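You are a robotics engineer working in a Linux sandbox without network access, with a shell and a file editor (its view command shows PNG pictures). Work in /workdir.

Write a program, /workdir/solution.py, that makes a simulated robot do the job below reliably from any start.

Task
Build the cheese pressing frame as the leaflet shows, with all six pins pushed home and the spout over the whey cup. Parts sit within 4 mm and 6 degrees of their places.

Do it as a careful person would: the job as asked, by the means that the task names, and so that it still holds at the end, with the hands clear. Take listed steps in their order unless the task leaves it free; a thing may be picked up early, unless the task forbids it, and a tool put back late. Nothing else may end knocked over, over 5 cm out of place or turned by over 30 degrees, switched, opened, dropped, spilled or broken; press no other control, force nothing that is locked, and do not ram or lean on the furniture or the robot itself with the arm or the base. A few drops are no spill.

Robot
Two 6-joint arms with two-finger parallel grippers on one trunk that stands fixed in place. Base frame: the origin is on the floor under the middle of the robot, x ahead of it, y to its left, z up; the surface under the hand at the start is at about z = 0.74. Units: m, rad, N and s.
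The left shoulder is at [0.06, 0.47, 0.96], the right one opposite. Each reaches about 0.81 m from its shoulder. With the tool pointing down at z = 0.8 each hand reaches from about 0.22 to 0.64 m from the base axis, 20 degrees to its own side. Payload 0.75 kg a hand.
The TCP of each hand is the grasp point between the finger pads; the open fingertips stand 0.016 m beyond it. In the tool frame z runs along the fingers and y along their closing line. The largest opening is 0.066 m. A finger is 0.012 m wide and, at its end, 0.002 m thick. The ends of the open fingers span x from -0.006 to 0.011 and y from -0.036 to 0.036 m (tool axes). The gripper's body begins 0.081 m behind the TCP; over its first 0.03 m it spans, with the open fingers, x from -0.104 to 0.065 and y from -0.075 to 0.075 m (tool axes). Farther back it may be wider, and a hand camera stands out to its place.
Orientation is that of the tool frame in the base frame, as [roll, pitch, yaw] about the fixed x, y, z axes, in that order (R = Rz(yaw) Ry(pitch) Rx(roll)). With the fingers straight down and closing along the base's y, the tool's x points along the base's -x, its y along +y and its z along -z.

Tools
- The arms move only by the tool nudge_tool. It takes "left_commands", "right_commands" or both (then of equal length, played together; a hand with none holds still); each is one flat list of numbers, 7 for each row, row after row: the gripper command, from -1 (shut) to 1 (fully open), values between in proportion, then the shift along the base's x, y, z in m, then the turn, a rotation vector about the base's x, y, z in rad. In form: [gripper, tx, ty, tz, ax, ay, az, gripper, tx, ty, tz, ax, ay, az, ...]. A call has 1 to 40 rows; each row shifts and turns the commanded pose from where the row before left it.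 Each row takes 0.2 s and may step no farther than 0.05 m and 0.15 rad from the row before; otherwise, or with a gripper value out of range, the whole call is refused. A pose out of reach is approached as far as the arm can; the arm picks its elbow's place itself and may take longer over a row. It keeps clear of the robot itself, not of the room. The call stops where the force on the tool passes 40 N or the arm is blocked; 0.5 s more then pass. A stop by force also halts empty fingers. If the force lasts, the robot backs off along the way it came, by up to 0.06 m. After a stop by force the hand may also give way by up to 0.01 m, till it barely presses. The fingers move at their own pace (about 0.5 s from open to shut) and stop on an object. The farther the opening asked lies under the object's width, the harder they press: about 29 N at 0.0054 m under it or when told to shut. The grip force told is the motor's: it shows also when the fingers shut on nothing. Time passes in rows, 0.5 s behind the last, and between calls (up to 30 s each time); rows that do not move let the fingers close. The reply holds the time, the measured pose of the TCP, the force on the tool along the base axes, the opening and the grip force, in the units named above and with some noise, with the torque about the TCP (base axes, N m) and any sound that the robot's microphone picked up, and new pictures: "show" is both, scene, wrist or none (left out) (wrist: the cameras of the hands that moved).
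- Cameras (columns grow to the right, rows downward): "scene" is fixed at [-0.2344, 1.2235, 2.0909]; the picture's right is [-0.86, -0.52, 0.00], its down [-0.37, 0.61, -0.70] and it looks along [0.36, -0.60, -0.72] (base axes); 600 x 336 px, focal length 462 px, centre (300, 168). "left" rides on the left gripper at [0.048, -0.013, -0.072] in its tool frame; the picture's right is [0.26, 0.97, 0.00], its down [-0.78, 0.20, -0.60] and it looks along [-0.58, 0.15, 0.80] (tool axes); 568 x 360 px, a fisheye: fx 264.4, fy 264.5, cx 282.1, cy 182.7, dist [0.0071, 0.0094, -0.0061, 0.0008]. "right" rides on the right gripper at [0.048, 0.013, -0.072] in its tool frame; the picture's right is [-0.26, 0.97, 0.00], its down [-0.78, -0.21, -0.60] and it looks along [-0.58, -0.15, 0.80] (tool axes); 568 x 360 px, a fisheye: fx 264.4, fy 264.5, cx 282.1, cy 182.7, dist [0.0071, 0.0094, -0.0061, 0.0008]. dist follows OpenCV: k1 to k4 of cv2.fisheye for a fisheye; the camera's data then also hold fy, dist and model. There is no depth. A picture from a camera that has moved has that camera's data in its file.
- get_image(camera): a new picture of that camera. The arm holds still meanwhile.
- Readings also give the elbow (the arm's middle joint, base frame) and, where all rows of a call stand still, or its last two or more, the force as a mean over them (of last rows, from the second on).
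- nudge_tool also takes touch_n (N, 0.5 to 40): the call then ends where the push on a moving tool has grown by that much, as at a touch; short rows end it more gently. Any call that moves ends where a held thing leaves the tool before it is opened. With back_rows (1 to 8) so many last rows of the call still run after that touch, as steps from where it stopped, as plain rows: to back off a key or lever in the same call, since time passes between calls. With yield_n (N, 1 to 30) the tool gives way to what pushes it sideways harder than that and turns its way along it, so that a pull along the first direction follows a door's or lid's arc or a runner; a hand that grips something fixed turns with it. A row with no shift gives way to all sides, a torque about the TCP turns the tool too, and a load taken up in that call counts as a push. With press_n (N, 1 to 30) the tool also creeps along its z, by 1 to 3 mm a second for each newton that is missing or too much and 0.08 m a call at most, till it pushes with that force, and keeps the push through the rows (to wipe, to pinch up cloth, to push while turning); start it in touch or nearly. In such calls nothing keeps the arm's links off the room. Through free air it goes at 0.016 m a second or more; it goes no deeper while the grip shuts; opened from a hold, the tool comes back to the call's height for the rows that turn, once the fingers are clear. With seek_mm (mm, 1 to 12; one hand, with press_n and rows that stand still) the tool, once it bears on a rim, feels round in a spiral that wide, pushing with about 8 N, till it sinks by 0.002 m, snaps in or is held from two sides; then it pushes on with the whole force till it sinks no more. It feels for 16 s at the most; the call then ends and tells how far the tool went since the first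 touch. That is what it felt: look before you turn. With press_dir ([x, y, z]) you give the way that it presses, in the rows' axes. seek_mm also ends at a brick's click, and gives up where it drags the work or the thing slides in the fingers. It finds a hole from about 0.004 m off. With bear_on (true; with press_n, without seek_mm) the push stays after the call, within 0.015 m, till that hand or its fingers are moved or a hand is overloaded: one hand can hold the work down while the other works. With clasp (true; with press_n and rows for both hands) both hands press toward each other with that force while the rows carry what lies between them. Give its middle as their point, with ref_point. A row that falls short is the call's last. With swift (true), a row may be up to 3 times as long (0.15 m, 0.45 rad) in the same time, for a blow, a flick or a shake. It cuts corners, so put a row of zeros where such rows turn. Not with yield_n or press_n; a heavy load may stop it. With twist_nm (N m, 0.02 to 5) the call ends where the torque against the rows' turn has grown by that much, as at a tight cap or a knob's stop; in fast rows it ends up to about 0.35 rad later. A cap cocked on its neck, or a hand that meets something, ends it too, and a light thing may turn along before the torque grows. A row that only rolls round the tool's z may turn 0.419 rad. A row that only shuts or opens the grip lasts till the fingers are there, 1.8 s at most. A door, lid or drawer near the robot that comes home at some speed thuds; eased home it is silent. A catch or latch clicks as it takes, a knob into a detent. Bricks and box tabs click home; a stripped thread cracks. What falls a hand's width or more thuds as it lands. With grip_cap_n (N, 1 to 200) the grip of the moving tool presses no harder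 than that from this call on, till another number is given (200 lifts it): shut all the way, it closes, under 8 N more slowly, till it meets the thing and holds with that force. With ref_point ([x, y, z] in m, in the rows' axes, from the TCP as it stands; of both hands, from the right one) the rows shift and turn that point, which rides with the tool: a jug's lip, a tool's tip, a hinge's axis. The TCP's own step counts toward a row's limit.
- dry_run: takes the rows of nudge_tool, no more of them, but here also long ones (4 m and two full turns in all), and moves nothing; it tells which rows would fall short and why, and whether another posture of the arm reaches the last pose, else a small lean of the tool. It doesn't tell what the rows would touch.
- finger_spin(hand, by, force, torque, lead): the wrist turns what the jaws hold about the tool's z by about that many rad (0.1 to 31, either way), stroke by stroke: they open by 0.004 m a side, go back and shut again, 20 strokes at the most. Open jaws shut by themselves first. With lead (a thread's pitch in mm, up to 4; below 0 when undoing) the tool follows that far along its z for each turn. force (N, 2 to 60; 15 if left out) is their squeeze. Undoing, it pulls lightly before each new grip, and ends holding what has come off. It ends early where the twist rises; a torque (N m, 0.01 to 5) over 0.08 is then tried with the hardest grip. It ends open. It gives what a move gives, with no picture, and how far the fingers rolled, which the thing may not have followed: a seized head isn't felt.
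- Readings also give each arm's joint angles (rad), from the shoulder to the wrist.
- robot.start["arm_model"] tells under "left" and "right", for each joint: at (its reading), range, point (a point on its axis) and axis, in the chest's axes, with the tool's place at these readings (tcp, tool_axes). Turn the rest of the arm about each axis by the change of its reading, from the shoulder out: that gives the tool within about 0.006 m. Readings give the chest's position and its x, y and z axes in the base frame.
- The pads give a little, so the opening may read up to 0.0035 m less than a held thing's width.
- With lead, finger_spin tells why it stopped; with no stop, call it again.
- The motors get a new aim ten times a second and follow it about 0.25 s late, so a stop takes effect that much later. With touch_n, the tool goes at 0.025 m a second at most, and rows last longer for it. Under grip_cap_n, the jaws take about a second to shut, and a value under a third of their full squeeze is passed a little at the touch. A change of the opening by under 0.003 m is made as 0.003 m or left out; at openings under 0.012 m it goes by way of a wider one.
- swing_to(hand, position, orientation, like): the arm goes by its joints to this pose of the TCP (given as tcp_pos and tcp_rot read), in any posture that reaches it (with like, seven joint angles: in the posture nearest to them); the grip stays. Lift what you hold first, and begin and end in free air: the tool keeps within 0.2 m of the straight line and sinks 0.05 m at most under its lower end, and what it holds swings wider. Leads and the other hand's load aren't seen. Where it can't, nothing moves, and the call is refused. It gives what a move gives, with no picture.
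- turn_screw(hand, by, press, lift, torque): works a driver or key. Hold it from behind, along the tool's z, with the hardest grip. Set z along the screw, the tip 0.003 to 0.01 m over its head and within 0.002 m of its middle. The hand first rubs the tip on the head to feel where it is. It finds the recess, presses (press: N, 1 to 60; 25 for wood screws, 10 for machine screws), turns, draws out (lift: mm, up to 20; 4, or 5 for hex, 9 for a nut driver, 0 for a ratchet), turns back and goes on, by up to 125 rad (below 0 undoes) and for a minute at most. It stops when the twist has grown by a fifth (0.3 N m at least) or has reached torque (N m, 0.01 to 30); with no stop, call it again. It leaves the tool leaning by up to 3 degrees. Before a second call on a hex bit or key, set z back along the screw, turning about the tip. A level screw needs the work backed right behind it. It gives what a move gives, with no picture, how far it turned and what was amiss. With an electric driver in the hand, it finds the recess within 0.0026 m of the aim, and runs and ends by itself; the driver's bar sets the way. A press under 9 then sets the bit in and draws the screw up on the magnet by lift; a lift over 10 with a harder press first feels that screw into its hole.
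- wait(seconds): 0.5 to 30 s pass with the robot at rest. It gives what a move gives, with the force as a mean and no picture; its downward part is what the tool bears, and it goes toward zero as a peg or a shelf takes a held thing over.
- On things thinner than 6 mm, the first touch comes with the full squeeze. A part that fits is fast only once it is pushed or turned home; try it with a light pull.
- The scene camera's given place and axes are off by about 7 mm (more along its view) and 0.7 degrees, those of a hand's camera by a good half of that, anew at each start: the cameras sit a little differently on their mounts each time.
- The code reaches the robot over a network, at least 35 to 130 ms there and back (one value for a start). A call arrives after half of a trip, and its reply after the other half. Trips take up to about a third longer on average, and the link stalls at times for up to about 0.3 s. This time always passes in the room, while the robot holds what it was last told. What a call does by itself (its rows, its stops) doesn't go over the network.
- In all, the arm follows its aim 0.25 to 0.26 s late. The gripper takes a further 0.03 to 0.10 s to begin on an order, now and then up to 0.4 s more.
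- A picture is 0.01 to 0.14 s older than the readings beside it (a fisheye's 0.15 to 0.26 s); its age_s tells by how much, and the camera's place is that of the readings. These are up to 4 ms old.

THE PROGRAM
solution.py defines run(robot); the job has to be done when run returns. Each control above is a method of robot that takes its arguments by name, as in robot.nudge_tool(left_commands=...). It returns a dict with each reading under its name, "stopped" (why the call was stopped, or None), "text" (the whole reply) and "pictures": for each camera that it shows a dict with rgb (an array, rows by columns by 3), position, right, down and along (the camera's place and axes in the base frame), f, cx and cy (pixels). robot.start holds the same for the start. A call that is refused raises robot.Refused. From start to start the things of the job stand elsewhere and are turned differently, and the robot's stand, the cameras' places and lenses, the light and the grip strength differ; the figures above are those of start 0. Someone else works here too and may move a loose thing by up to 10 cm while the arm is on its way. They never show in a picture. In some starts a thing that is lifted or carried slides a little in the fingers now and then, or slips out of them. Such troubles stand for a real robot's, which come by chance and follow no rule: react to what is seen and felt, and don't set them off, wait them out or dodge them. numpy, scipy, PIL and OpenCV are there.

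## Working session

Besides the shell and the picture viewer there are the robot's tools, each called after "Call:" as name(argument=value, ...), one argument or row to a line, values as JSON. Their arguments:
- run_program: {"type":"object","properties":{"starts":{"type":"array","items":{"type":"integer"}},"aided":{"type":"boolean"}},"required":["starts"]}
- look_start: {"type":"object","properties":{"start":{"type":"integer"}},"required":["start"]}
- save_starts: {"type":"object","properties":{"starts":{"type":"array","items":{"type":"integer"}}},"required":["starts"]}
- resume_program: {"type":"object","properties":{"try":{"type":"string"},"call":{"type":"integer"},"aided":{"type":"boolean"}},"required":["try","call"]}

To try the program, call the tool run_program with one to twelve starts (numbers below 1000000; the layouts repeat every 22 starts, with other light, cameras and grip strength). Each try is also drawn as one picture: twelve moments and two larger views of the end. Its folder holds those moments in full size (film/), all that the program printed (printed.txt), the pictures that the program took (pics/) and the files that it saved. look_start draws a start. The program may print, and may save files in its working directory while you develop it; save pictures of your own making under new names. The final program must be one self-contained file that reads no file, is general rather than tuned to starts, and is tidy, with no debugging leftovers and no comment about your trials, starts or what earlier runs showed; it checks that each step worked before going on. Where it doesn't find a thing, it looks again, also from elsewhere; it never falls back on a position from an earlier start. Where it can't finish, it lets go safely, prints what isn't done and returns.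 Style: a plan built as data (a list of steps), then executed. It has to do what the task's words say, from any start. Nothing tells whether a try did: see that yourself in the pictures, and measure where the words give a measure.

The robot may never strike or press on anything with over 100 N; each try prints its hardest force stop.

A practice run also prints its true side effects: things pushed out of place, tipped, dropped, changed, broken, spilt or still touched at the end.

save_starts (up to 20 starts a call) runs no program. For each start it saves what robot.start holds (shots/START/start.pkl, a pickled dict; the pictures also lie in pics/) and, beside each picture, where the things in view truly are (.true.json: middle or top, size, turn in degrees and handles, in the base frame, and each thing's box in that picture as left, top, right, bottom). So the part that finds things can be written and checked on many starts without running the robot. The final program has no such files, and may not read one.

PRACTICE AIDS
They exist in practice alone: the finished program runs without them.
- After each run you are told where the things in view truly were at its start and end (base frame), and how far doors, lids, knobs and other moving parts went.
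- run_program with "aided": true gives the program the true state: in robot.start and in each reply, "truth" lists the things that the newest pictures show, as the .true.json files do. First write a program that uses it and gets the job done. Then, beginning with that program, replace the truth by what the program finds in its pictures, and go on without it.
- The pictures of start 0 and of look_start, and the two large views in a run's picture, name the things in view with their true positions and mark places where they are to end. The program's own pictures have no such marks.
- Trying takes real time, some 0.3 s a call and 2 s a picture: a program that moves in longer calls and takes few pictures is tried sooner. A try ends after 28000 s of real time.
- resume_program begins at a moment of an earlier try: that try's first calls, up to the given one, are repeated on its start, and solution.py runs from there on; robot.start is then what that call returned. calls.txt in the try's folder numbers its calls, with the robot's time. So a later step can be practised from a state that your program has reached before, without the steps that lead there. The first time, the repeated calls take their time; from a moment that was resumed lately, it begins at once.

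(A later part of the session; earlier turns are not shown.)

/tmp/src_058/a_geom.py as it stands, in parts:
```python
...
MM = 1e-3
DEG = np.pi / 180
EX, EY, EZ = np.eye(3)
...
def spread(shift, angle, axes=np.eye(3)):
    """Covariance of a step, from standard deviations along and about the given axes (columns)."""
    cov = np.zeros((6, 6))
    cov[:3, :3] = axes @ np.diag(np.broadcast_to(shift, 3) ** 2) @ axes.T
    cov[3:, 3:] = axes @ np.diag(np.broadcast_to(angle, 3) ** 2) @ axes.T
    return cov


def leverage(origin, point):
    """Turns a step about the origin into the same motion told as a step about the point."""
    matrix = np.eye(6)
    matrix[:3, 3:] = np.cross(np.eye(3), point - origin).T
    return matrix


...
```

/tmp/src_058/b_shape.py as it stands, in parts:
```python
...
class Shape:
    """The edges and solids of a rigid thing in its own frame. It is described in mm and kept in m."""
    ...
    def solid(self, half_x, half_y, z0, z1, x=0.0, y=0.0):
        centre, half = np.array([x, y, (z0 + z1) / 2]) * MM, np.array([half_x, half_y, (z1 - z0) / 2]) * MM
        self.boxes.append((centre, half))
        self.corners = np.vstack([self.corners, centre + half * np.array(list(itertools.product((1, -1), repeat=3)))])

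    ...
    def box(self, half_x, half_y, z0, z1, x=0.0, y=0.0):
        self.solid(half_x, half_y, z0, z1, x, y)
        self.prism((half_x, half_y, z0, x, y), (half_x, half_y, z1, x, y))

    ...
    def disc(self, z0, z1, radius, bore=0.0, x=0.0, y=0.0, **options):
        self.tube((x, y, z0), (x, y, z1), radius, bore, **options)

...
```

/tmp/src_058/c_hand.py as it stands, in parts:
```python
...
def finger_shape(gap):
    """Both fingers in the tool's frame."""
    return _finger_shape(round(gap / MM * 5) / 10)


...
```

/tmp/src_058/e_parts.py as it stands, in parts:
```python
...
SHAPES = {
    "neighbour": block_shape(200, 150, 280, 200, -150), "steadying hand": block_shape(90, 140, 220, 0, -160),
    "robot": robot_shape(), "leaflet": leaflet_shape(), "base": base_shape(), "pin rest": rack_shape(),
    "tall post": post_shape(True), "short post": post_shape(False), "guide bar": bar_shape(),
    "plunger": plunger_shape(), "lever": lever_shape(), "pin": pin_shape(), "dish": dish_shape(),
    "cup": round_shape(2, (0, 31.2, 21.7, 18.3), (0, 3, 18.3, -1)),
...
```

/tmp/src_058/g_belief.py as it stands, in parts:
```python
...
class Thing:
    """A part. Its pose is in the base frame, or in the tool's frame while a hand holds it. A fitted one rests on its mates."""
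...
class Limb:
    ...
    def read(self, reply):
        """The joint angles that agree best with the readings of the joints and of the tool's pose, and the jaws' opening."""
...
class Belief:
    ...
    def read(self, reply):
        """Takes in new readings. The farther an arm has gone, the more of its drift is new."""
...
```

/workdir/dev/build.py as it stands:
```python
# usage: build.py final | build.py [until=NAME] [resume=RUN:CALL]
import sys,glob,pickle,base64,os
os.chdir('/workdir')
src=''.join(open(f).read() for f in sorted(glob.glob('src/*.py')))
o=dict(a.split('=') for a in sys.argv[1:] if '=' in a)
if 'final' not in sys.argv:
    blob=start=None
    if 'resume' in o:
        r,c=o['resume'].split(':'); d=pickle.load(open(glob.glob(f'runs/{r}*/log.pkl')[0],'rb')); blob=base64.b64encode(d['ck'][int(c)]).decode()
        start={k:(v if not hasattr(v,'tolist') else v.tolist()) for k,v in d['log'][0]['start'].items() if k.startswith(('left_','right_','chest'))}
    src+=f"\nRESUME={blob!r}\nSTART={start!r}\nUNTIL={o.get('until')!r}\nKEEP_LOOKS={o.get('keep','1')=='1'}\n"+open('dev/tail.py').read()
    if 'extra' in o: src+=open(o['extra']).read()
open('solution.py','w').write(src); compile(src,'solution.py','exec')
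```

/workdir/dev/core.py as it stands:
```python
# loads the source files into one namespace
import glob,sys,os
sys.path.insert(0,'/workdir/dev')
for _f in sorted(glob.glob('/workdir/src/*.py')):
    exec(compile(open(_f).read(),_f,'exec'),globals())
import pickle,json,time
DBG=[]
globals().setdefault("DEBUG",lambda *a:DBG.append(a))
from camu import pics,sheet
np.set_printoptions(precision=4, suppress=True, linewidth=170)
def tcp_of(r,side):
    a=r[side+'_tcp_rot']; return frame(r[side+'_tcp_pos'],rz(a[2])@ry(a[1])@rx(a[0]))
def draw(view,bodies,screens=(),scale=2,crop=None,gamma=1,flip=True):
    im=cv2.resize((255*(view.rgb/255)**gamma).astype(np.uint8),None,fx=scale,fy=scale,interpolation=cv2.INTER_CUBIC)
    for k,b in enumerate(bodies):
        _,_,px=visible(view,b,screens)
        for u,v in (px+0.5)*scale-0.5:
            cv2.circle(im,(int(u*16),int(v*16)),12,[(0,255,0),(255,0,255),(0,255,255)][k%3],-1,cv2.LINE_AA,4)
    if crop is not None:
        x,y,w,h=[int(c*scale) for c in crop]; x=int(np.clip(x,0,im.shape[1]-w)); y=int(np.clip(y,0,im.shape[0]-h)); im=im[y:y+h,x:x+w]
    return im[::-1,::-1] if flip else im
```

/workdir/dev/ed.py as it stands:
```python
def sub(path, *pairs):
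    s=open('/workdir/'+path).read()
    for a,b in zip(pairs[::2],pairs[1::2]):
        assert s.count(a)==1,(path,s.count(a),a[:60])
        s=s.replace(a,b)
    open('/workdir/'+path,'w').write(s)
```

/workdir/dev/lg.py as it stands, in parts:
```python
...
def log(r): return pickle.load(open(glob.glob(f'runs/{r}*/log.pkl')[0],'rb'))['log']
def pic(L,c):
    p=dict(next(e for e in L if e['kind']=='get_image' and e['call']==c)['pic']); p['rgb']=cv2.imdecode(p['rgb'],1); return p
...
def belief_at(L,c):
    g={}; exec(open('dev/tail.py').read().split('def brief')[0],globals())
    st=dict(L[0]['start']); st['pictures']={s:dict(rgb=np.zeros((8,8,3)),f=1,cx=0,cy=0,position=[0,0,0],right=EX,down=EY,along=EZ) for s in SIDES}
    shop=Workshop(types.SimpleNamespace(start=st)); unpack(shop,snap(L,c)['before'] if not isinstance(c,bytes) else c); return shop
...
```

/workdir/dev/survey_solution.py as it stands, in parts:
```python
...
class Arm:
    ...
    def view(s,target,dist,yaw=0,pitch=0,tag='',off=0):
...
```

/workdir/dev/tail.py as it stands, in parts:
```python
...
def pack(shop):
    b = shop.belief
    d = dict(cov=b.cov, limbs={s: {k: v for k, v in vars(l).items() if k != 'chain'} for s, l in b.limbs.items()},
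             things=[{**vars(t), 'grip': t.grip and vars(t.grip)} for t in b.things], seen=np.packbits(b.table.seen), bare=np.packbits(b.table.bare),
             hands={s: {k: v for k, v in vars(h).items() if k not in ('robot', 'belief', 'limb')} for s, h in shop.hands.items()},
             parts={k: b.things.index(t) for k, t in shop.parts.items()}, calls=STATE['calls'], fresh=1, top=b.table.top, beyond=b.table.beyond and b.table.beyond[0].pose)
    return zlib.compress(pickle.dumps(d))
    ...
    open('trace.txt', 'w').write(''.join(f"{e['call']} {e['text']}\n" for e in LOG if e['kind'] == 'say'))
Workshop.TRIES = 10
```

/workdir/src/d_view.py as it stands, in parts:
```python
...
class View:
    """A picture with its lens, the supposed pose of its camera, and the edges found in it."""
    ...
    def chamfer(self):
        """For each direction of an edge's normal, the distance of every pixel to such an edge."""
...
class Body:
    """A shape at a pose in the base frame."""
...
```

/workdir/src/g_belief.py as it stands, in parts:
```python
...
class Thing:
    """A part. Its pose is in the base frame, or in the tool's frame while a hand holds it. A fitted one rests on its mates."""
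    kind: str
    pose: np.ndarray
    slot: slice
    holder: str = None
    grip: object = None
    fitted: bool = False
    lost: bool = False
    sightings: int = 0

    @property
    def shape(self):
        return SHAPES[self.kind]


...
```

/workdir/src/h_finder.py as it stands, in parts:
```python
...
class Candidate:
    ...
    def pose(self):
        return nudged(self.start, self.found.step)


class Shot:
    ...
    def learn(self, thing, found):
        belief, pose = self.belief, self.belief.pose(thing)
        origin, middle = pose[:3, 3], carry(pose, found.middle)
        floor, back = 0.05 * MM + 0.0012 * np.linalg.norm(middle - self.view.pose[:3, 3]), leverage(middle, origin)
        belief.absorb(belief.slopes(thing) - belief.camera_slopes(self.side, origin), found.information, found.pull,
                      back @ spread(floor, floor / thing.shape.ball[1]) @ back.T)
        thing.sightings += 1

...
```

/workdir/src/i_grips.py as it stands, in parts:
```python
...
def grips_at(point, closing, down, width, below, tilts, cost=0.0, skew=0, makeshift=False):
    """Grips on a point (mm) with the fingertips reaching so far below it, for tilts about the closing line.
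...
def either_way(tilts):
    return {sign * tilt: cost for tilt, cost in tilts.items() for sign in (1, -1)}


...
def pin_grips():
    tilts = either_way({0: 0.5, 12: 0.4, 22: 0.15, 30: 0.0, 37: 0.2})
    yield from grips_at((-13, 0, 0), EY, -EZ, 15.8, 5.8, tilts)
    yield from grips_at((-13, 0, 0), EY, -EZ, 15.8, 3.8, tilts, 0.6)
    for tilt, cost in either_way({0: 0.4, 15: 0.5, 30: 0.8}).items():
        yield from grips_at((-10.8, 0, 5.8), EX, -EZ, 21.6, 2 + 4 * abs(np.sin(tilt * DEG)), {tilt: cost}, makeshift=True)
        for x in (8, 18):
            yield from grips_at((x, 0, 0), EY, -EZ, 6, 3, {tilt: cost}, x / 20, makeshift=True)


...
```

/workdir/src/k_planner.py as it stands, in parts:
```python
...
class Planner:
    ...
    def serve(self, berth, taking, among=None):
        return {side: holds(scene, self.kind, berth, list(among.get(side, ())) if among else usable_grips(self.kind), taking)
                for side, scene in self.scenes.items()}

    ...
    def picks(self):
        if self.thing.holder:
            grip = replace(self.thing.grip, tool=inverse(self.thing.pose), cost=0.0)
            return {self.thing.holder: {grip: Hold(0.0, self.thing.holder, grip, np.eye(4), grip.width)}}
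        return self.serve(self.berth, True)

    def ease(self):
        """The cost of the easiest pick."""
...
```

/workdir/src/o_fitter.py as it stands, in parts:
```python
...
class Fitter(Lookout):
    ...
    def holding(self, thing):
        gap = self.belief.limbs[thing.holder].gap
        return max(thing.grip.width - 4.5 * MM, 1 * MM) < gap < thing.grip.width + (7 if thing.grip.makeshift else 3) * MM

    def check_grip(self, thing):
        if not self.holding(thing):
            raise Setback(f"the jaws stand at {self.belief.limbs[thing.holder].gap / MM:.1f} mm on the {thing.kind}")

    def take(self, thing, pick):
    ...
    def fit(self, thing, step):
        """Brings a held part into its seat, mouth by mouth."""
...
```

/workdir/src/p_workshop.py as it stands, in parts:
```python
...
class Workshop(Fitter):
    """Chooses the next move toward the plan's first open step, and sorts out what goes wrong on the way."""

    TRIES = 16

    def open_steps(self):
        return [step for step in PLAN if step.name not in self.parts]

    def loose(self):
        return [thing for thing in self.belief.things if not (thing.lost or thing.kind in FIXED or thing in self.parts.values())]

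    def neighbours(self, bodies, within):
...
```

View /workdir/v/a.png

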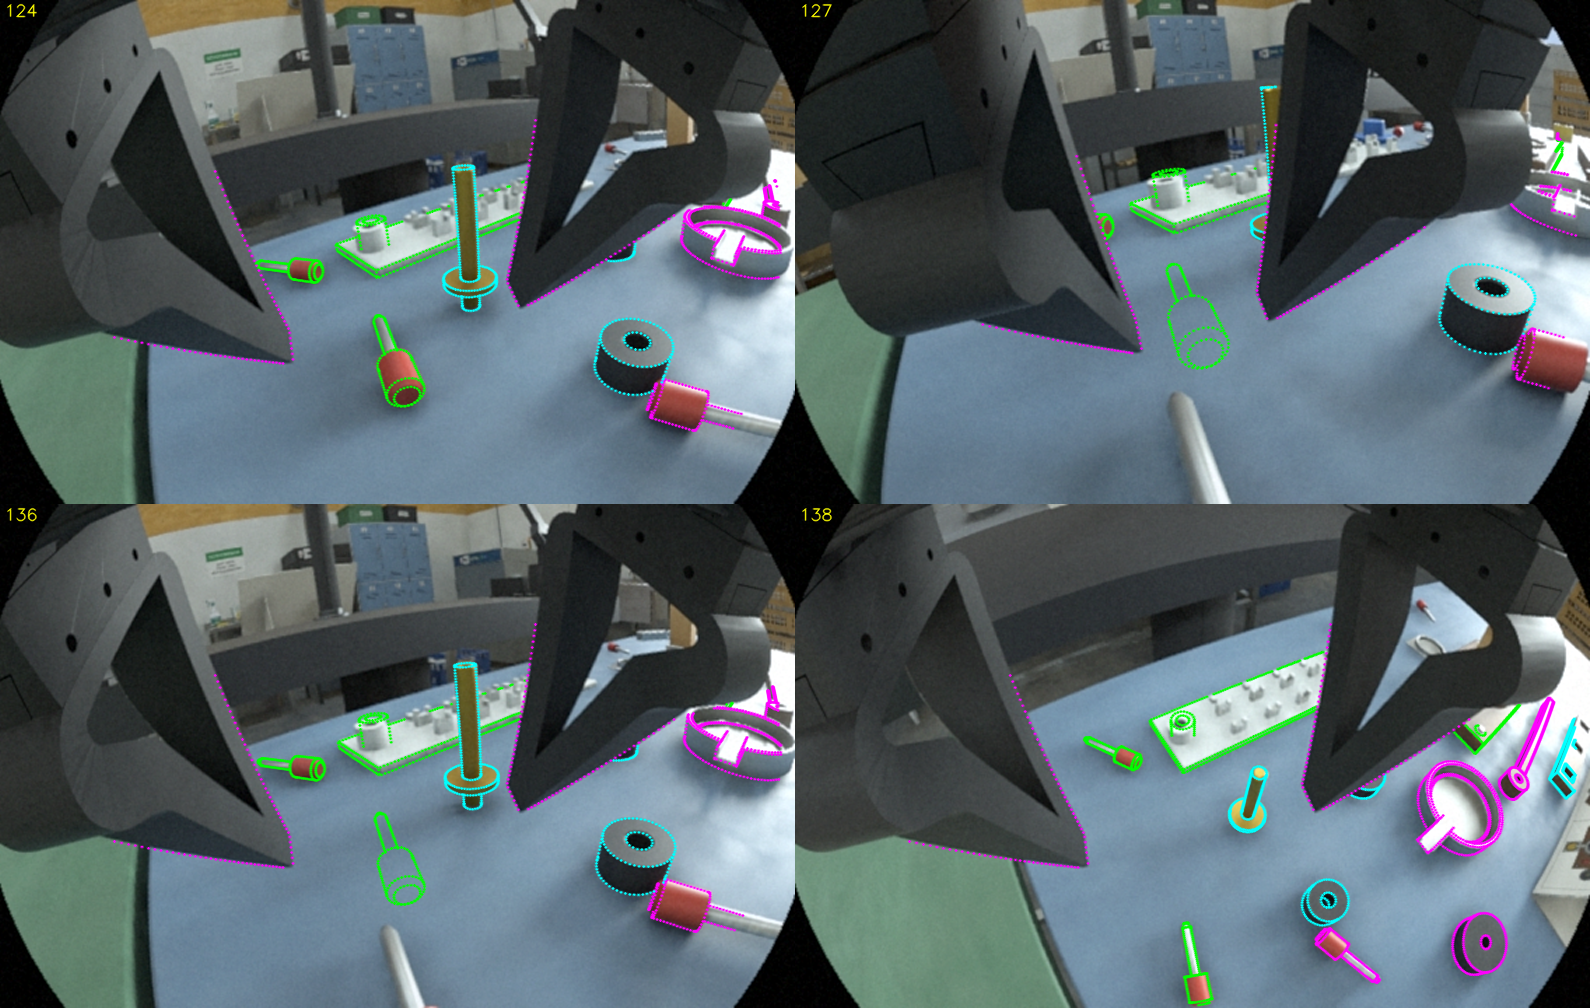

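```bash
cd /workdir; python dev/lg.py 063 678 721 738 749 c=2 s=1.7; grep -n -i -B1 -A12 "def pin_rest\|def rest" src/e_parts.py | head -40; sed -n 1,60p src/h_finder.py; sed -n 175,255p src/g_belief.py
```

```text
# ---------------------------------------------------------------- finding things

# Colours as warmth, greenness and lightness (logarithms; the table sets the white balance): means and spreads.
COLOURS = {
    "white": ((0.0, 0.01, 0.3), (0.14, 0.07, 0.45)), "brown": ((0.53, 0.025, -0.3), (0.24, 0.06, 0.55)),
    "pale": ((0.5, 0.1, 0.05), (0.24, 0.07, 0.3)), "cheese": ((0.4, 0.14, 0.15), (0.25, 0.1, 0.4)),
    "blue": ((-0.8, 0.0, -0.2), (0.24, 0.08, 0.42)), "yellow": ((0.88, 0.3, -0.4), (0.35, 0.14, 0.5)),
    "dark": ((-0.02, 0.01, -0.7), (0.14, 0.06, 0.35)), "red": ((0.87, -0.32, -0.25), (0.3, 0.14, 0.45)),
}
LYING = np.array([[0, 0, 1.0], [1, 0, 0], [0, 1, 0]])


def scattered(features, count):
    """Indices of rows that lie far apart."""
    chosen, apart = [], np.full(len(features), np.inf)
    for _ in range(min(count, len(features))):
        chosen.append(int(np.argmax(apart)))
        apart = np.minimum(apart, np.linalg.norm(features - features[chosen[-1]], axis=1))
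    return chosen


class Kind:
    """How a kind of thing looks, and how it lies on the table."""

    def __init__(self, name, colour, sweep, rotation=np.eye(3), count=1, coloured=lambda x, y, z: True):
        """The sweep is the range of turns on the table, in degrees, that a search has to try."""
        self.name, self.shape, self.colour, self.sweep, self.count = name, SHAPES[name], colour, sweep * DEG, count
        low, high = self.shape.bounds
        points = np.random.default_rng(0).uniform(low - 9 * MM, high + 9 * MM, (12000, 3))
        depth, painted = self.shape.distance(points), coloured(*points.T / MM)
        core, halo = points[painted & (depth < -1.2 * MM)], points[painted & (depth > 5 * MM) & (depth < 9 * MM)]
        self.core, self.halo = core[:40], halo[scattered(halo, 80)]
        turned = self.shape.skeleton @ rotation.T
        middle = (turned.min(0) + turned.max(0)) / 2
        self.resting = frame([-middle[0], -middle[1], -turned[:, 2].min()], rotation)

    def at(self, x, y, yaw):
        return frame([x, y, TABLE], rz(yaw)) @ self.resting

    def stencil(self):
        """Some of the level edges that show from above when it lies: their points and headings."""
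        eye = carry(inverse(self.resting), [0.01, 0.02, 3.0])
        points, tangents = self.shape.edges(eye)
        keep = ~self.shape.hides(eye, points + self.resting[2, :3] * 0.6 * MM)
        points, tangents = carry(self.resting, points), tangents @ self.resting[:3, :3].T
        keep &= (np.abs(tangents[:, 2]) < 0.4) & (points[:, 2] > 0.5 * MM) & (points[:, 2] < 0.07)
        points, headings = points[keep], np.arctan2(tangents[keep, 1], tangents[keep, 0])
        chosen = scattered(np.column_stack([points, 0.01 * np.cos(2 * headings), 0.01 * np.sin(2 * headings)]), 48)
        return points[chosen], headings[chosen]

    def yaws(self):
        reach = np.linalg.norm(self.stencil[0][:, :2], axis=1).max()
        count = max(1, int(self.sweep / min(0.006 / reach, 12 * DEG)))
        return (np.arange(count) / count - 0.5) * self.sweep

    def doubt(self, wide):
        """How far its pose may differ from a supposed one on the table. Pins and the peg may lie on other things."""
        return slopes if point is None else leverage(origin, point) @ slopes

    def doubt(self, slopes):
        return slopes @ self.cov @ slopes.T + spread(0.02 * MM, 0.02 * DEG)

    def absorb(self, slopes, information, pull, floor=FLOOR):
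        """Takes in a measurement of the step that the slopes describe, trusting it no better than the floor."""
        damping = np.linalg.inv(np.eye(6) + information @ floor)
        information, pull = damping @ information, damping @ pull
        link = self.cov @ slopes.T
        gain = link @ np.linalg.inv(np.eye(6) + information @ slopes @ link)
        change = gain @ pull
        self.cov = self.cov - gain @ information @ link.T
        self.cov = (self.cov + self.cov.T) / 2
        for limb in self.limbs.values():
            limb.offsets = limb.offsets + change[limb.slots[0]]
            limb.drift = limb.drift + change[limb.slots[1]]
            limb.mount = nudged(limb.mount, change[limb.slots[2]])
        for thing in self.things:
            thing.pose = nudged(thing.pose, change[thing.slot])

    def restate(self, thing, pose, slopes, cov):
        """Gives a thing a new pose that hangs on the state by the slopes, with some doubt of its own."""
        rows = slopes @ self.cov
        self.cov[thing.slot, :], self.cov[:, thing.slot] = rows, rows.T
        self.cov[thing.slot, thing.slot] = rows @ slopes.T + cov
        thing.pose = pose

    def loosen(self, thing, cov):
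        """Adds doubt, given in the base frame, to a thing's pose."""
        axes = both(self.limbs[thing.holder].tool()[:3, :3]) if thing.holder else np.eye(6)
        self.cov[thing.slot, thing.slot] += axes.T @ cov @ axes

    def attach(self, thing, side, grip):
        """The jaws have shut on a thing: they centre it and line it up with their pads."""
        tool = self.limbs[side].tool()
        slopes = both(tool[:3, :3].T) @ (self.slopes(thing) - self.tool_slopes(side, thing.pose[:3, 3]))
        pose, nominal = inverse(tool) @ thing.pose, inverse(grip.tool)
        back = leverage(grip.pad, pose[:3, 3])
        shaken = spread(np.array([0.5, 3, 0.5]) * MM, np.array([12 if grip.makeshift else 4, 1.2, 4]) * DEG)
        self.restate(thing, pose, slopes, back @ shaken @ back.T)
        thing.holder, thing.grip, thing.fitted = side, grip, False
        slopes = np.zeros((6, len(self.cov)))
        slopes[:, thing.slot] = np.linalg.inv(back)
        firm = (0 if grip.makeshift else 1) / ((4 if thing.kind == "dish" else 1.2) * DEG) ** 2
        information = np.diag([0, 1 / (0.5 * MM) ** 2, 0, firm, 0, firm])
        self.absorb(slopes, information, information @ slopes[:, thing.slot] @ step_to(pose, nominal))

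    def detach(self, thing, cov):
        pose, slopes = self.pose(thing), self.slopes(thing)
        thing.holder = None
        self.restate(thing, pose, slopes, cov)

    def tie(self, thing, mate, pose, cov):
        """Takes a thing to be at a pose that hangs on a mate, give or take the covariance."""
        self.restate(thing, pose, self.slopes(mate, pose[:3, 3]), cov)

    def lay_pins(self):
        """A pin's roll does not show, so it is taken to lie level; and no pin lies in the table."""
        for pin in self.of_kind("pin"):
            if not (pin.holder or pin.fitted) and abs(pin.pose[2, 0]) < 0.9:
                beside = unit(np.cross(EZ, pin.pose[:3, 0]))
                pin.pose = frame(pin.pose[:3, 3], np.column_stack([pin.pose[:3, 0], beside, np.cross(pin.pose[:3, 0], beside)]))
                points = carry(pin.pose, pin.shape.skeleton)
                lowest = points[np.argmin(points[:, 2])]
                if lowest[2] < TABLE - 0.3 * MM:
                    information = np.diag([0, 0, 1 / (0.5 * MM) ** 2, 0, 0, 0])
                    self.absorb(self.slopes(pin, lowest), information, information[2] * (TABLE - lowest[2]))

    def held(self, side):
        return next((thing for thing in self.things if thing.holder == side), None)

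    def read(self, reply):
        """Takes in new readings. The farther an arm has gone, the more of its drift is new."""
        for limb in self.limbs.values():
            joints, limb.gap = limb.read(reply)
            keep = np.exp(-np.linalg.norm(joints - limb.joints) / 0.5)
            limb.joints, limb.drift, slot = joints, limb.drift * keep, limb.slots[1]
            self.cov[slot, :] *= keep
            self.cov[:, slot] *= keep
            self.cov[slot, slot] += (1 - keep ** 2) * limb.DRIFT
```

View /workdir/v/a.png

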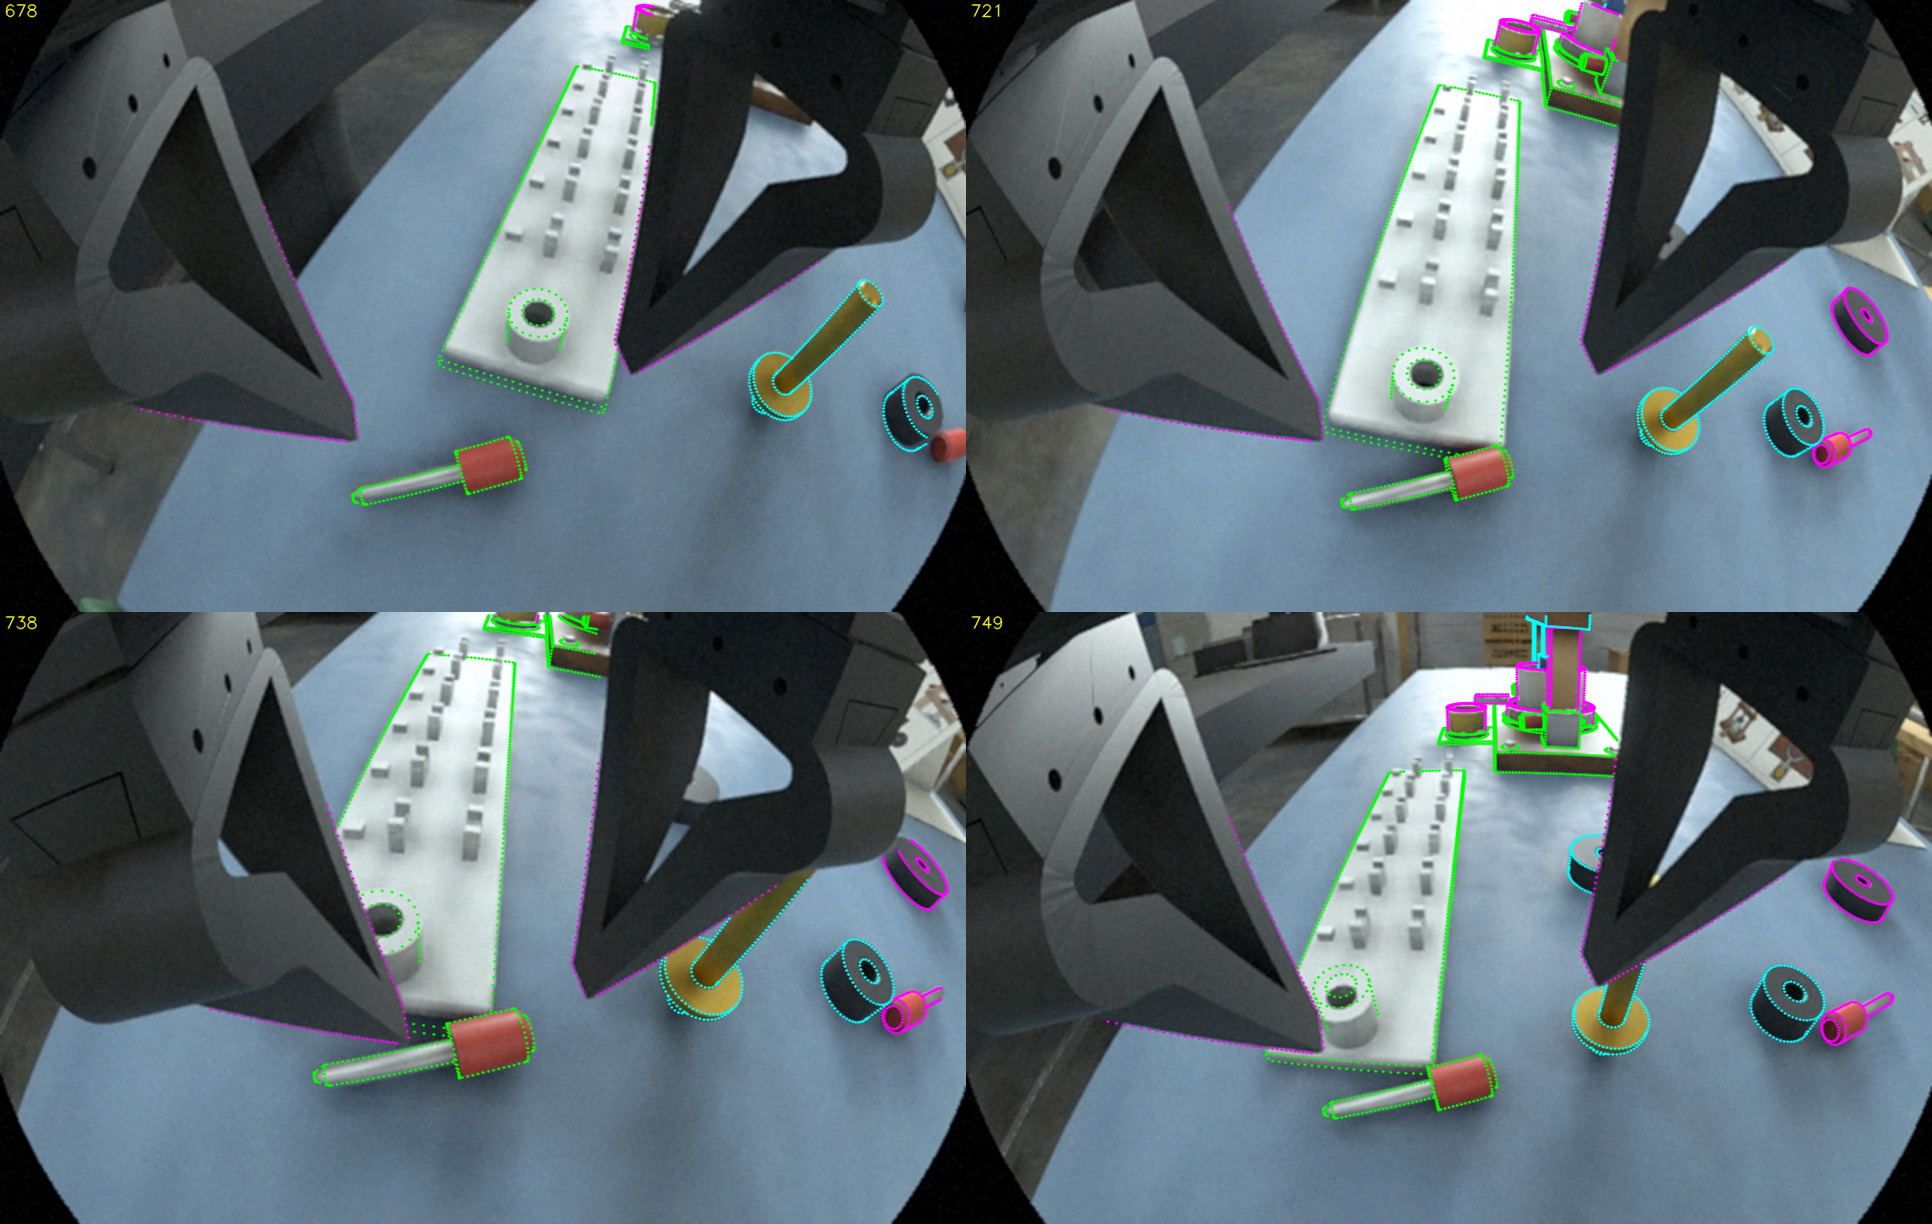

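```bash
cd /workdir; cat src/e_parts.py; sed -n 60,95p src/h_finder.py; grep -n FIXED src/*.py | cut -c1-140
```

```text
# ---------------------------------------------------------------- the parts, each in its frame as assembled

def holes(shape, half, z, radius=4.2, y=0.0):
    for sign in (1, -1):
        shape.circle((sign * half, y, z), EX, radius)


def fork(shape, half, z0, z1, hole):
    for sign in (1, -1):
        shape.box((half - 6.05) / 2, half, z0, z1, x=sign * (half + 6.05) / 2)
    holes(shape, half, hole)


def base_shape():
    shape = Shape(3)
    shape.box(64.5, 119.5, 0, 20)
    for y in (85, -85):
        shape.prism((16.5, 16.5, 20, 0, y), (16.5, 16.5, 56, 0, y))
        shape.square(13.3, 13.3, 56, y=y)
        holes(shape, 16.5, 42, 4.5, y)
        for sign in (1, -1):
            shape.solid(1.6, 16.5, 20, 56, sign * 14.9, y)
            shape.solid(16.5, 1.6, 20, 56, 0, y + sign * 14.9)
            shape.circle((sign * 50, y / 85 * 105, 21), EZ, 7.8)
            shape.disc(20, 25.5, 5, x=sign * 50, y=y / 85 * 105, ends=(False, False), sides=False)
    shape.disc(20, 26, 54.1, 51.3, sides=False)
    shape.box(31.5, 30, 0, 3, x=-95.8)
    shape.disc(3, 9, 24.3, 22.4, x=-96.7, sides=False)
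    return shape


def post_shape(tall):
    shape = Shape()
    for x, y, _ in shape.square(12.3, 12.3, 0.2):
        shape.line((x, y, 0), (x * 1.05, y * 1.05, 12))
        shape.line((x * 1.05, y * 1.05, 12), (x * 1.05, y * 1.05, 114.8))
    shape.square(12.9, 12.9, 114.8)
    shape.solid(12.3, 12.3, 0, 12)
    shape.solid(12.9, 12.9, 12, 114.8)
    holes(shape, 12.9, 22)
    holes(shape, 10.6, 142.2)
    shape.box(10.6, 10.6, 114.8, 168.5 if tall else 151.6)
    if tall:
        fork(shape, 10.6, 168.5, 194.6, 180.6)
    else:
        shape.square(10.1, 10.1, 154.8)
        shape.solid(10.1, 10.1, 151, 154.8)
    return shape


def bar_shape():
    shape = Shape()
    shape.prism((18.9, 109.6, 0.2), (18.9, 109.6, 17.6))
    start = -109.6
    for y, half in ((-85, 11.5), (0, 10.45), (85, 11.5)):
        shape.prism((half, half, 0.2, 0, y), (half, half, 17.6, 0, y))
        for sign in (1, -1):
            shape.solid((18.9 - half) / 2, half + 1, 0.2, 17.6, sign * (18.9 + half) / 2, y)
        shape.solid(18.9, (y - half - start) / 2, 0.2, 17.6, y=(y - half + start) / 2)
        start = y + half
    shape.solid(18.9, (109.6 - start) / 2, 0.2, 17.6, y=(109.6 + start) / 2)
    return shape


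def plunger_shape():
    shape = Shape()
    shape.box(9.4, 9.4, 0.1, 93)
    fork(shape, 9.7, 93, 118.8, 104)
    return shape


def lever_shape():
    shape = Shape()
    shape.box(5.4, 117.4, 0, 20.6, y=-17.6)
    shape.disc(0, 20.6, 16, 5.4, y=-150.2)
    for y in (0, 85):
        holes(shape, 5.4, 10.8, y=y)
    return shape


def pin_shape():
    shape = Shape(1.5)
    shape.tube((-19.4, 0, 0), (0, 0, 0), 7.9)
    shape.tube((-21.9, 0, 0), (-19.4, 0, 0), 5.4, ends=(True, False), sides=False)
    shape.tube((0, 0, 0), (36.5, 0, 0), 3.05, ends=(False, True))
    shape.outline((36.5, 0, 0), (40, 0, 0), 3.05, 1.4)
    shape.tube((36.5, 0, 0), (40, 0, 0), 1.4, ends=(False, True), sides=False)
    return shape


def dish_shape():
    shape = Shape(3)
    shape.disc(0, 19.4, 50, 46.4, ends=(False, True))
    shape.circle((0, 0, 0), EZ, 50)
    shape.disc(0, 4, 47, ends=(False, False), sides=False)
    shape.disc(4, 8.2, 41.2, 39.3, ends=(False, True), sides=False)
    for y in (7.7, -7.7):
        shape.line((-47, y, 28), (-86, y, 28))
        shape.line((-50, y, 20), (-86, y, 20))
        shape.line((-86, y, 20), (-86, y, 28))
        shape.solid(19.5, 0.8, 20, 28, -66.5, y * 0.9)
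    shape.line((-86, -7.7, 21), (-86, 7.7, 21))
    shape.solid(19.5, 7.7, 20, 22, -66.5)
    return shape


def round_shape(spacing, *discs):
    """Stacked discs (bottom, top, radius, bore); a negative bore marks a filling, of which only the top shows."""
    shape = Shape(spacing)
    for z0, z1, radius, bore in discs:
        shape.disc(z0, z1, radius, max(bore, 0), ends=(bore >= 0, True), sides=bore >= 0)
    return shape


def rack_shape():
    shape = Shape(3)
    shape.box(34.9, 150.4, 0, 6)
    shape.disc(6, 29.5, 11, 6, y=-131.2, ends=(False, True))
    for y in 134.2 - 43.3 * np.arange(6):
        for x, half_y, top in ((22.2, 7, 27), (-7, 7, 27), (-26, 3, 16)):
            shape.solid(2.5, half_y, 6, top, x, y)
    return shape


def leaflet_shape():
    shape = Shape(6)
    corners = [(0, 210, 3), (0, -210, 3), (148, -210, 260), (148, 210, 260)]
    for k in range(4):
        shape.line(corners[k - 1], corners[k])
    shape.hull([(x + 1, y, z) for x, y, z in corners] + [(185, 210, 0), (185, -210, 0)])
    return shape


def robot_shape():
    """What an arm keeps clear of, seen from its shoulder: its pillar, and the beam that carries both arms."""
    shape = Shape(50)
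    shape.disc(-220, 40, 95)
    shape.box(102, 125, -300, -50)
    shape.box(128, 1000, -300, -117)
    return shape


def block_shape(half_x, half_y, top, x, y):
    shape = Shape(20)
    shape.box(half_x, half_y, 0, top, x=x, y=y)
    return shape


SHAPES = {
    "neighbour": block_shape(200, 150, 280, 200, -150), "steadying hand": block_shape(90, 140, 220, 0, -160),
    "robot": robot_shape(), "leaflet": leaflet_shape(), "base": base_shape(), "pin rest": rack_shape(),
    "tall post": post_shape(True), "short post": post_shape(False), "guide bar": bar_shape(),
    "plunger": plunger_shape(), "lever": lever_shape(), "pin": pin_shape(), "dish": dish_shape(),
    "cup": round_shape(2, (0, 31.2, 21.7, 18.3), (0, 3, 18.3, -1)),
    "mould": round_shape(3, (0, 59.9, 38.1, 34.3), (0, 41.9, 34.3, -1)),
    "follower": round_shape(2, (0, 7.2, 33.4, 0), (7.2, 30, 15.7, 0)),
    "peg": round_shape(1.5, (0, 15.2, 5.1, 0), (15.2, 19, 14.8, 0), (19, 80.5, 5.2, 0)),
    "large weight": round_shape(2, (0, 16, 27, 6.2)), "middling weight": round_shape(2, (0, 16, 22, 6.2)),
    "small weight": round_shape(2, (0, 16, 17, 6.2)),
}
FIXED = ("base", "pin rest")
        """How far its pose may differ from a supposed one on the table. Pins and the peg may lie on other things."""
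        height, tilt = {"pin": (6 * MM, 10 * DEG), "peg": (3 * MM, 0.5 * DEG)}.get(self.name, (0.3 * MM, 0.3 * DEG))
        return spread([wide, wide, height], [tilt, tilt, wide / MM * DEG])


KINDS = {kind.name: kind for kind in (
    Kind("base", "brown", 120, coloured=lambda x, y, z: (z < 18) & (x > -64)),
    Kind("pin rest", "white", 180), Kind("guide bar", "brown", 180), Kind("lever", "brown", 360),
    Kind("tall post", "pale", 360, LYING), Kind("short post", "pale", 360, LYING), Kind("plunger", "white", 360, LYING),
    Kind("dish", "white", 360), Kind("mould", "cheese", 0, coloured=lambda x, y, z: (z > 34) & (np.hypot(x, y) < 18)),
    Kind("follower", "blue", 0), Kind("cup", "yellow", 0), Kind("peg", "yellow", 0), Kind("large weight", "dark", 0),
    Kind("middling weight", "dark", 0), Kind("small weight", "dark", 0),
    Kind("pin", "red", 360, count=6, coloured=lambda x, y, z: x < -2),
)}
TOPPLED = Kind("peg", "yellow", 360, ry(8.9 * DEG) @ LYING)


class Overhead:
    """A view laid flat at a few levels, telling how near each cell is to an edge of each heading."""

    CELL, HEADINGS, BORDER = 3 * MM, 12, 56
    LEVELS = np.array([5, 11, 18, 27, 40, 58]) * MM

    def __init__(self, shot):
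        self.shot, self.view = shot, shot.view
        centre = self.view.pose[:2, 3] + 0.3 * self.view.pose[:2, 2]
        self.xs, self.ys = (np.arange(max(c - 0.38, low), min(c + 0.38, high), self.CELL)
                            for c, low, high in zip(centre, (0.1, -0.75), (0.95, 0.8)))
        self.grid = np.stack(np.meshgrid(self.xs, self.ys, [TABLE], indexing="ij"), -1)[:, :, 0]
        self.pixels = [self.view.project(self.grid + EZ * level) for level in self.LEVELS]
        self.nearness, self.likeness = functools.cache(self._nearness), functools.cache(self._likeness)

    def _nearness(self, level):
        view, pixels = self.view, self.pixels[level]
        along_x, along_y = np.gradient(pixels, axis=(0, 1))
        area = np.abs(along_x[..., 0] * along_y[..., 1] - along_x[..., 1] * along_y[..., 0])
src/e_parts.py:163:FIXED = ("base", "pin rest")
src/g_belief.py:141:                  if not thing.lost and not (thing.kind in FIXED and kind in ("pin", "peg"))]
src/h_finder.py:288:                merit = found.agreement - 1.5 * max(0.62 - found.weakest, 0) - max(0.45 - fill, 0) - 0.25 * max(spill - 
src/h_finder.py:304:            if one.merit > merit and (one.whole > 0.6 if name in FIXED else plain):
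src/n_lookout.py:44:            sure = thing.fitted or thing.holder or thing.kind == "base" or thing.kind in FIXED and thing.sightings > 2
src/n_lookout.py:146:        return KINDS[thing.kind].colour == KINDS[kind].colour and not (thing.kind in (kind, *FIXED) or thing.fitted or 
src/p_workshop.py:14:        return [thing for thing in self.belief.things if not (thing.lost or thing.kind in FIXED or thing in self.parts.
```

```bash
cd /workdir/dev; cat > t1.py <<'E'
from lg import *
L=log('063'); S=[]
for e in L:
    if e['kind']=='snap':
        for k,p,r,h in e['things']:
            if k=='pin rest' and r and np.linalg.norm(e['camera'][:3,3]-p[:3,3])<0.33: S.append((e,p))
print(len(S)); S=S[::max(1,len(S)//14)]
V=[]
for e,p in S:
    v=View(pic(L,e['call'])); v.pose=e['camera']; v.chamfer()
    V.append((v,p,[Body(SHAPES[k],q) for k,q,r,h in e['things'] if k!='pin rest']+[Body(finger_shape(g),t) for t,g in e['tools'].values()]))
def shape(hx,hy,th,top,r,by):
    s=Shape(3); s.box(hx,hy,0,th); s.disc(th,top,r,6,y=by,ends=(False,True))
    for y in 134.2-43.3*np.arange(6):
        for x,half_y,t in ((22.2,7,27),(-7,7,27),(-26,3,16)): s.solid(2.5,half_y,6,t,x,y)
    return s
def score(x):
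    s=shape(*x); F=[fit(v,Body(s,p),spread(2*MM,0.4*DEG),B,np.random.default_rng(0)) for v,p,B in V]
    return np.mean([f.agreement+0.5*f.weakest for f in F if f])
x=np.array([34.9,150.4,6,29.5,11,-131.2]); best=score(x); print(best)
for st in (3,1.5,0.7):
    for rep in range(2):
        for i in (3,1,5,2,0,4):
            for sg in (-1,1):
                y=x.copy(); y[i]+=sg*st*(0.4 if i in (0,4) else 1); s=score(y)
                if s>best: best,x=s,y; break
    print(st,best,x)
E
timeout 550 python t1.py
```

```text
46
1.0340376500160016
3 1.3224462903877188 [  36.1  147.4    0.    23.5   12.2 -131.2]
1.5 1.3298468028816337 [  35.5  147.4    0.    22.    12.2 -131.2]
0.7 1.3434523291873446 [  35.5  148.1    0.    21.3   12.2 -131.2]
```

```bash
cd /workdir/dev; python - <<'E'
s=open('t1.py').read().split('x=np.array([34.9')[0]+'''
for th in (3,4.5,6):
    x=np.array([35.2,148,th,21.3+th,12,-131.2]); best=score(x)
    for st in (1.5,0.7):
        for i in (3,1,5,0,4):
            for sg in (-1,1):
                y=x.copy(); y[i]+=sg*st*(0.4 if i in (0,4) else 1); s=score(y)
                if s>best: best,x=s,y; break
    print(best,x)
'''
open('t1.py','w').write(s)
E
timeout 550 python t1.py
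```

```text
46
1.2385542004598031 [  34.92  148.      3.     22.1    12.   -131.2 ]
1.2445913642689628 [  34.6  148.     4.5   24.3   12.  -131.2]
1.1431102502232717 [  35.2  148.     6.    25.1   12.  -133.4]
```

```bash
cd /workdir; cat > /tmp/e.py <<'E'
import sys; sys.path.insert(0,'dev')
from ed import sub
sub('src/e_parts.py','''    shape.box(34.9, 150.4, 0, 6)
    shape.disc(6, 29.5, 11, 6,''','''    shape.box(34.8, 148, 0, 4)
    shape.disc(4, 24, 12, 6,''','shape.solid(2.5, half_y, 6, top, x, y)','shape.solid(2.5, half_y, 4, top, x, y)')
sub('src/h_finder.py','''        floor, back = 0.05 * MM + 0.0012 * np.linalg.norm(middle - self.view.pose[:3, 3]), leverage(middle, origin)
''','''        floor = (1.5 if thing.kind == "pin rest" else 0.05) * MM + 0.0012 * np.linalg.norm(middle - self.view.pose[:3, 3])
        back = leverage(middle, origin)
''')
sub('src/i_grips.py','''    for tilt, cost in either_way({0: 0.4, 15: 0.5, 30: 0.8}).items():
        yield from grips_at((-10.8, 0, 5.8), EX, -EZ, 21.6, 2 + 4 * abs(np.sin(tilt * DEG)), {tilt: cost}, makeshift=True)
''','''    for tilt, cost in either_way({0: 0.4, 15: 0.5, 30: 0.8}).items():
        yield from grips_at((-10.8, 0, 5.8), EX, -EZ, 21.6, 1.6 + 4 * abs(np.sin(tilt * DEG)), {tilt: cost}, 0.9, makeshift=True)
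''')
sub('src/g_belief.py','''    sightings: int = 0
''','''    sightings: int = 0
    misses: tuple = ()      # the holds that have failed to catch it since it was last picked up
''')
sub('src/k_planner.py','''        return self.serve(self.berth, True)

''','''        served = self.serve(self.berth, True)
        for miss in self.thing.misses:
            for grip, hold in served.get(miss.side, {}).items():
                hold.cost += 0.3 * (grip.width == miss.grip.width) + 0.4 * (grip is miss.grip)
        return served

''')
sub('src/o_fitter.py','''        if not self.holding(thing):
            thing.fitted = fitted
''','''        thing.misses = () if self.holding(thing) else (*thing.misses, pick)
        if thing.misses:
            thing.fitted = fitted
''')
sub('src/p_workshop.py','TRIES = 16','TRIES = 24')
sub('dev/tail.py',"'grip': t.grip and vars(t.grip)}","'grip': t.grip and vars(t.grip), 'misses': ()}",'Workshop.TRIES = 10','Workshop.TRIES = 14')
E
python /tmp/e.py; bash dev/tr.sh 063 312 360 | cut -c1-170;  bash dev/tr.sh 063 437 483 | cut -c1-170
```

```text
312 look l 13 dtool [0.1 -0.3 0.3]
312 review -> True off[0.1 0.9 1.6] rot[0. -0. -1.] h1.6
312 ==== STEP mould call 312
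312 next_move mould -> move mould 1.7 via [47.5 1. 74.] 
312 take mould right c0.0+0.1 w4 gap24 z[0 37 -93] x[0 93 37] at[36 -7 61]
316 travel_to err[-1. 0.8 -0.1 -0.2 0. 0.3]
318 look r 8 dtool [0.2 0.1 1.4]
320 glide err[1. 0.1 0.2 0.1 -0.3 -0.2]
321 look r 3 dtool [0.2 -0.1 0.2]
322 glide err[-1.2 0.2 -1.3 0. 0.4 0.1]
323 steer err[-0.3 -0.9 1.2 0.1 0.3 0.1]
324 steer err[-0.1 0.6 -0.7 0.1 0.4 0.1]
325 jaws 0.0m 3.4
326 glide err[-0.1 -0.8 -4. -0.2 0.3 0.1]
327 look r 1 held:True dtool [0.1 -0. 0.1] dheld [-0.3 -0.9 -0.6 1. 0.4 0.4]
327 put mould [47.5 1. 74.]
328 travel_to !! Setback('the right arm was stopped: stopped in row 6 (right hand): the held thing left the tool; the commanded pose is now the measured one')
328 /bring !! Setback('the right arm was stopped: stopped in row 6 (right hand): the held thing left the tool; the commanded pose is now the measured one')
328 /put !! Setback('the right arm was stopped: stopped in row 6 (right hand): the held thing left the tool; the commanded pose is now the measured one')
328 SETBACK the right arm was stopped: stopped in row 6 (right hand): the held thing left the tool; the commanded pose is now the measured one
329 jaws 0.0m 0.0
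329 ==== STEP mould call 329
333 look r 7 NEW mould dtool [-0.3 0. -0.1]
333 next_move mould -> move mould 1.7 via [47. 1. 74.] 
333 take mould right c0.0+0.0 w4 gap24 z[0 21 -98] x[0 98 21] at[36 -5 61]
334 travel_to err[-2.2 -2.7 -1.7 -0.8 0.1 -0.8]
335 look r 7 dtool [-0.1 0.1 0.7]
337 glide err[-2.3 1.7 -2.7 -0.3 0.4 0.4]
338 look r 5 dtool [0. 0.2 0.7]
339 glide err[-1. 0.4 0.4 -0.2 0.3 0.1]
340 steer err[-0.1 -0.7 -0.4 -0.1 0.2 -0.]
341 steer err[0.2 -1. -0.1 -0.1 0.2 -0.1]
342 jaws 0.0m 3.7
343 glide err[0.8 0.8 -2. 0.2 0. -0.]
344 look r 4 held:True dtool [-0.4 -0.2 -0.4] dheld [1.2 -0.1 0.2 0.2 0.2 0.]
344 put mould [47. 1. 74.]
346 travel_to err[-0.1 0.4 -0.7 -0. -0.2 -0.1]
347 look r 9 held:True dtool [0.6 0.2 -0.6] dheld [-0. 0.2 0.1 -0.2 -0. -0.]
348 glide err[0.4 -3.3 -2.2 -0.4 0.2 -0.1]
349 push 0.7N err[0.1 0.2 0.6 0.2 -0.1 -0.]
352 glide err[1.6 1. 7.3 0.7 -0.5 -0.2]
353 look r 12 dtool [0.2 0.2 -0.2]
353 ==== STEP mould call 353
353 next_move mould -> move mould 0.0 
353 take mould left c0.0+0.0 w4 gap24 z[0 21 -98] x[0 -98 -21] at[36 1 62]
358 travel_to err[0.3 0.1 0.5 -0. 0.2 -0.]
359 look l 9 dtool [0.2 -0.6 0.1]
437 look l 1 dtool [0. 0. 0.3]
437 ==== STEP guide bar call 437
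437 next_move guide bar -> move guide bar 0.0 
437 take guide bar left c0.0+0.0 w38 gap58 z[0 0 -100] x[0 100 0] at[0 -3 18]
439 travel_to err[0.3 0. 0. 0.2 -0.1 -0.2]
441 look l 1 dtool [-0.1 0. 0.5]
443 glide err[-0.8 -0.2 -0.1 -0.1 -0.1 0.]
444 look l 1 dtool [-0.1 0.1 -0.1]
445 glide err[0.1 0.7 -0.6 0.1 0.1 0.2]
446 steer err[-0. -0.3 0.3 0.5 -0.5 0.1]
447 steer err[-0.4 -0.4 0.1 0.5 -0.5 0.1]
448 jaws 0.0m 37.2
449 glide err[-0.5 -0.2 -0.9 -0.1 0.2 -0.1]
450 look l 1 held:True dtool [0. -0. -0.] dheld [0.2 -0.1 -0.1 0.4 0.2 0.]
452 travel_to err[0. 1.2 -1.2 0.1 0.1 0.]
453 look l 8 held:True dtool [0.1 -0.2 0.2] dheld [0.6 0.1 -0.2 -0.2 -0.2 0.1]
454 glide err[1.9 0.6 1.3 -0. -0.2 0.2]
455 look l 8 held:True dtool [0. -0.2 -0.1] dheld [0.2 -0. -0.1 0. 0.1 -0.]
456 glide err[-1.2 -1.5 -1.4 0.2 0.1 -0.4]
457 look l 6 held:True dtool [-0. -0.3 0.2] dheld [-0.1 0. 0.1 -0. -0. 0.]
458 steer err[-0.3 0.2 -1.2 0.2 -0.1 0.1]
459 steer err[0.7 -0.2 0.5 -0.1 -0.4 -0.]
460 steer err[0.2 0.2 0.8 -0.1 -0.4 -0.]
460 dip 
461 steer err[-0.1 0.5 -0.6 0. -0.3 -0.]
462 steer err[0.2 0.1 0.8 -0. -0.3 -0.]
463 steer err[0.4 0. 0.1 -0. -0.4 -0.]
464 steer err[-0.6 0.7 -1. 0.1 -0.2 0.]
465 look l 7 held:True dtool [-0.1 0.1 -0.1] dheld [0.1 -0. -0.1 0. 0.1 0.]
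466 push 0.4N err[-0. 0. 0. 0.2 0.1 0.1]
466 slide 60.0m -> 60.3m 
467 glide err[0.4 1. -0.2 0.3 0.4 0.2]
468 look l 9 held:True dtool [0.2 0.4 0.4] dheld [0. 0. -0. -0. 0. 0.]
469 steer err[-0.3 -0. 0.4 0.3 0.4 0.1]
470 steer err[0.5 0.1 -0.9 0.3 0.4 0.1]
471 steer err[-0. -0.2 0. 0.3 0.4 0.1]
471 dip 
472 steer err[-0.4 0. -0.1 0.3 0.4 0.2]
473 steer err[-0.7 0.3 -0.3 0.3 0.4 0.2]
474 steer err[-0.5 -0. -0.2 0.3 0.4 0.1]
475 steer err[-0.4 -0.1 -0.4 0.4 0.4 0.1]
476 look l 10 held:True dtool [-0.1 -0.2 0.5] dheld [-0. -0. 0. -0. 0. -0.]
477 push 0.4N err[-1. -0.2 -1. -0. -0.1 0.1]
478 push 1.5N err[-0.7 0.3 2. -0.2 -0.4 0.2]
478 slide -1.0m -> 1.2m 
480 look l 10 held:True dtool [-0.4 -0.1 -0.1] dheld [-0.1 -0. 0. -0.1 0.1 0.]
482 glide err[-0.7 0.3 1.8 -0.3 -0.4 -0.]
483 look l 14 dtool [0.5 -0. 0.]
483 review -> True off[-0.8 -0.6 1.3] rot[-0. 0.6 -0.1] h1.3
483 ==== STEP right bar pin call 483
483 next_move pin -> move pin 1.3 
483 take pin left c0.1+0.5 w16 gap36 z[0 0 -100] x[-100 0 0] at[-10 0 10]
```

```bash
cd /workdir
python dev/build.py; cd dev; OMP_NUM_THREADS=1 timeout 500 python plan1.py 38 2>&1 | tail -4 | cut -c1-600
```

```text
  File "/workdir/src/o_fitter.py", line 77, in drag
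    hand, place = self.hands[thing.holder], self.belief.pose(thing)[:3, 3]
                  ~~~~~~~~~~^^^^^^^^^^^^^^
KeyError: 'left'
```

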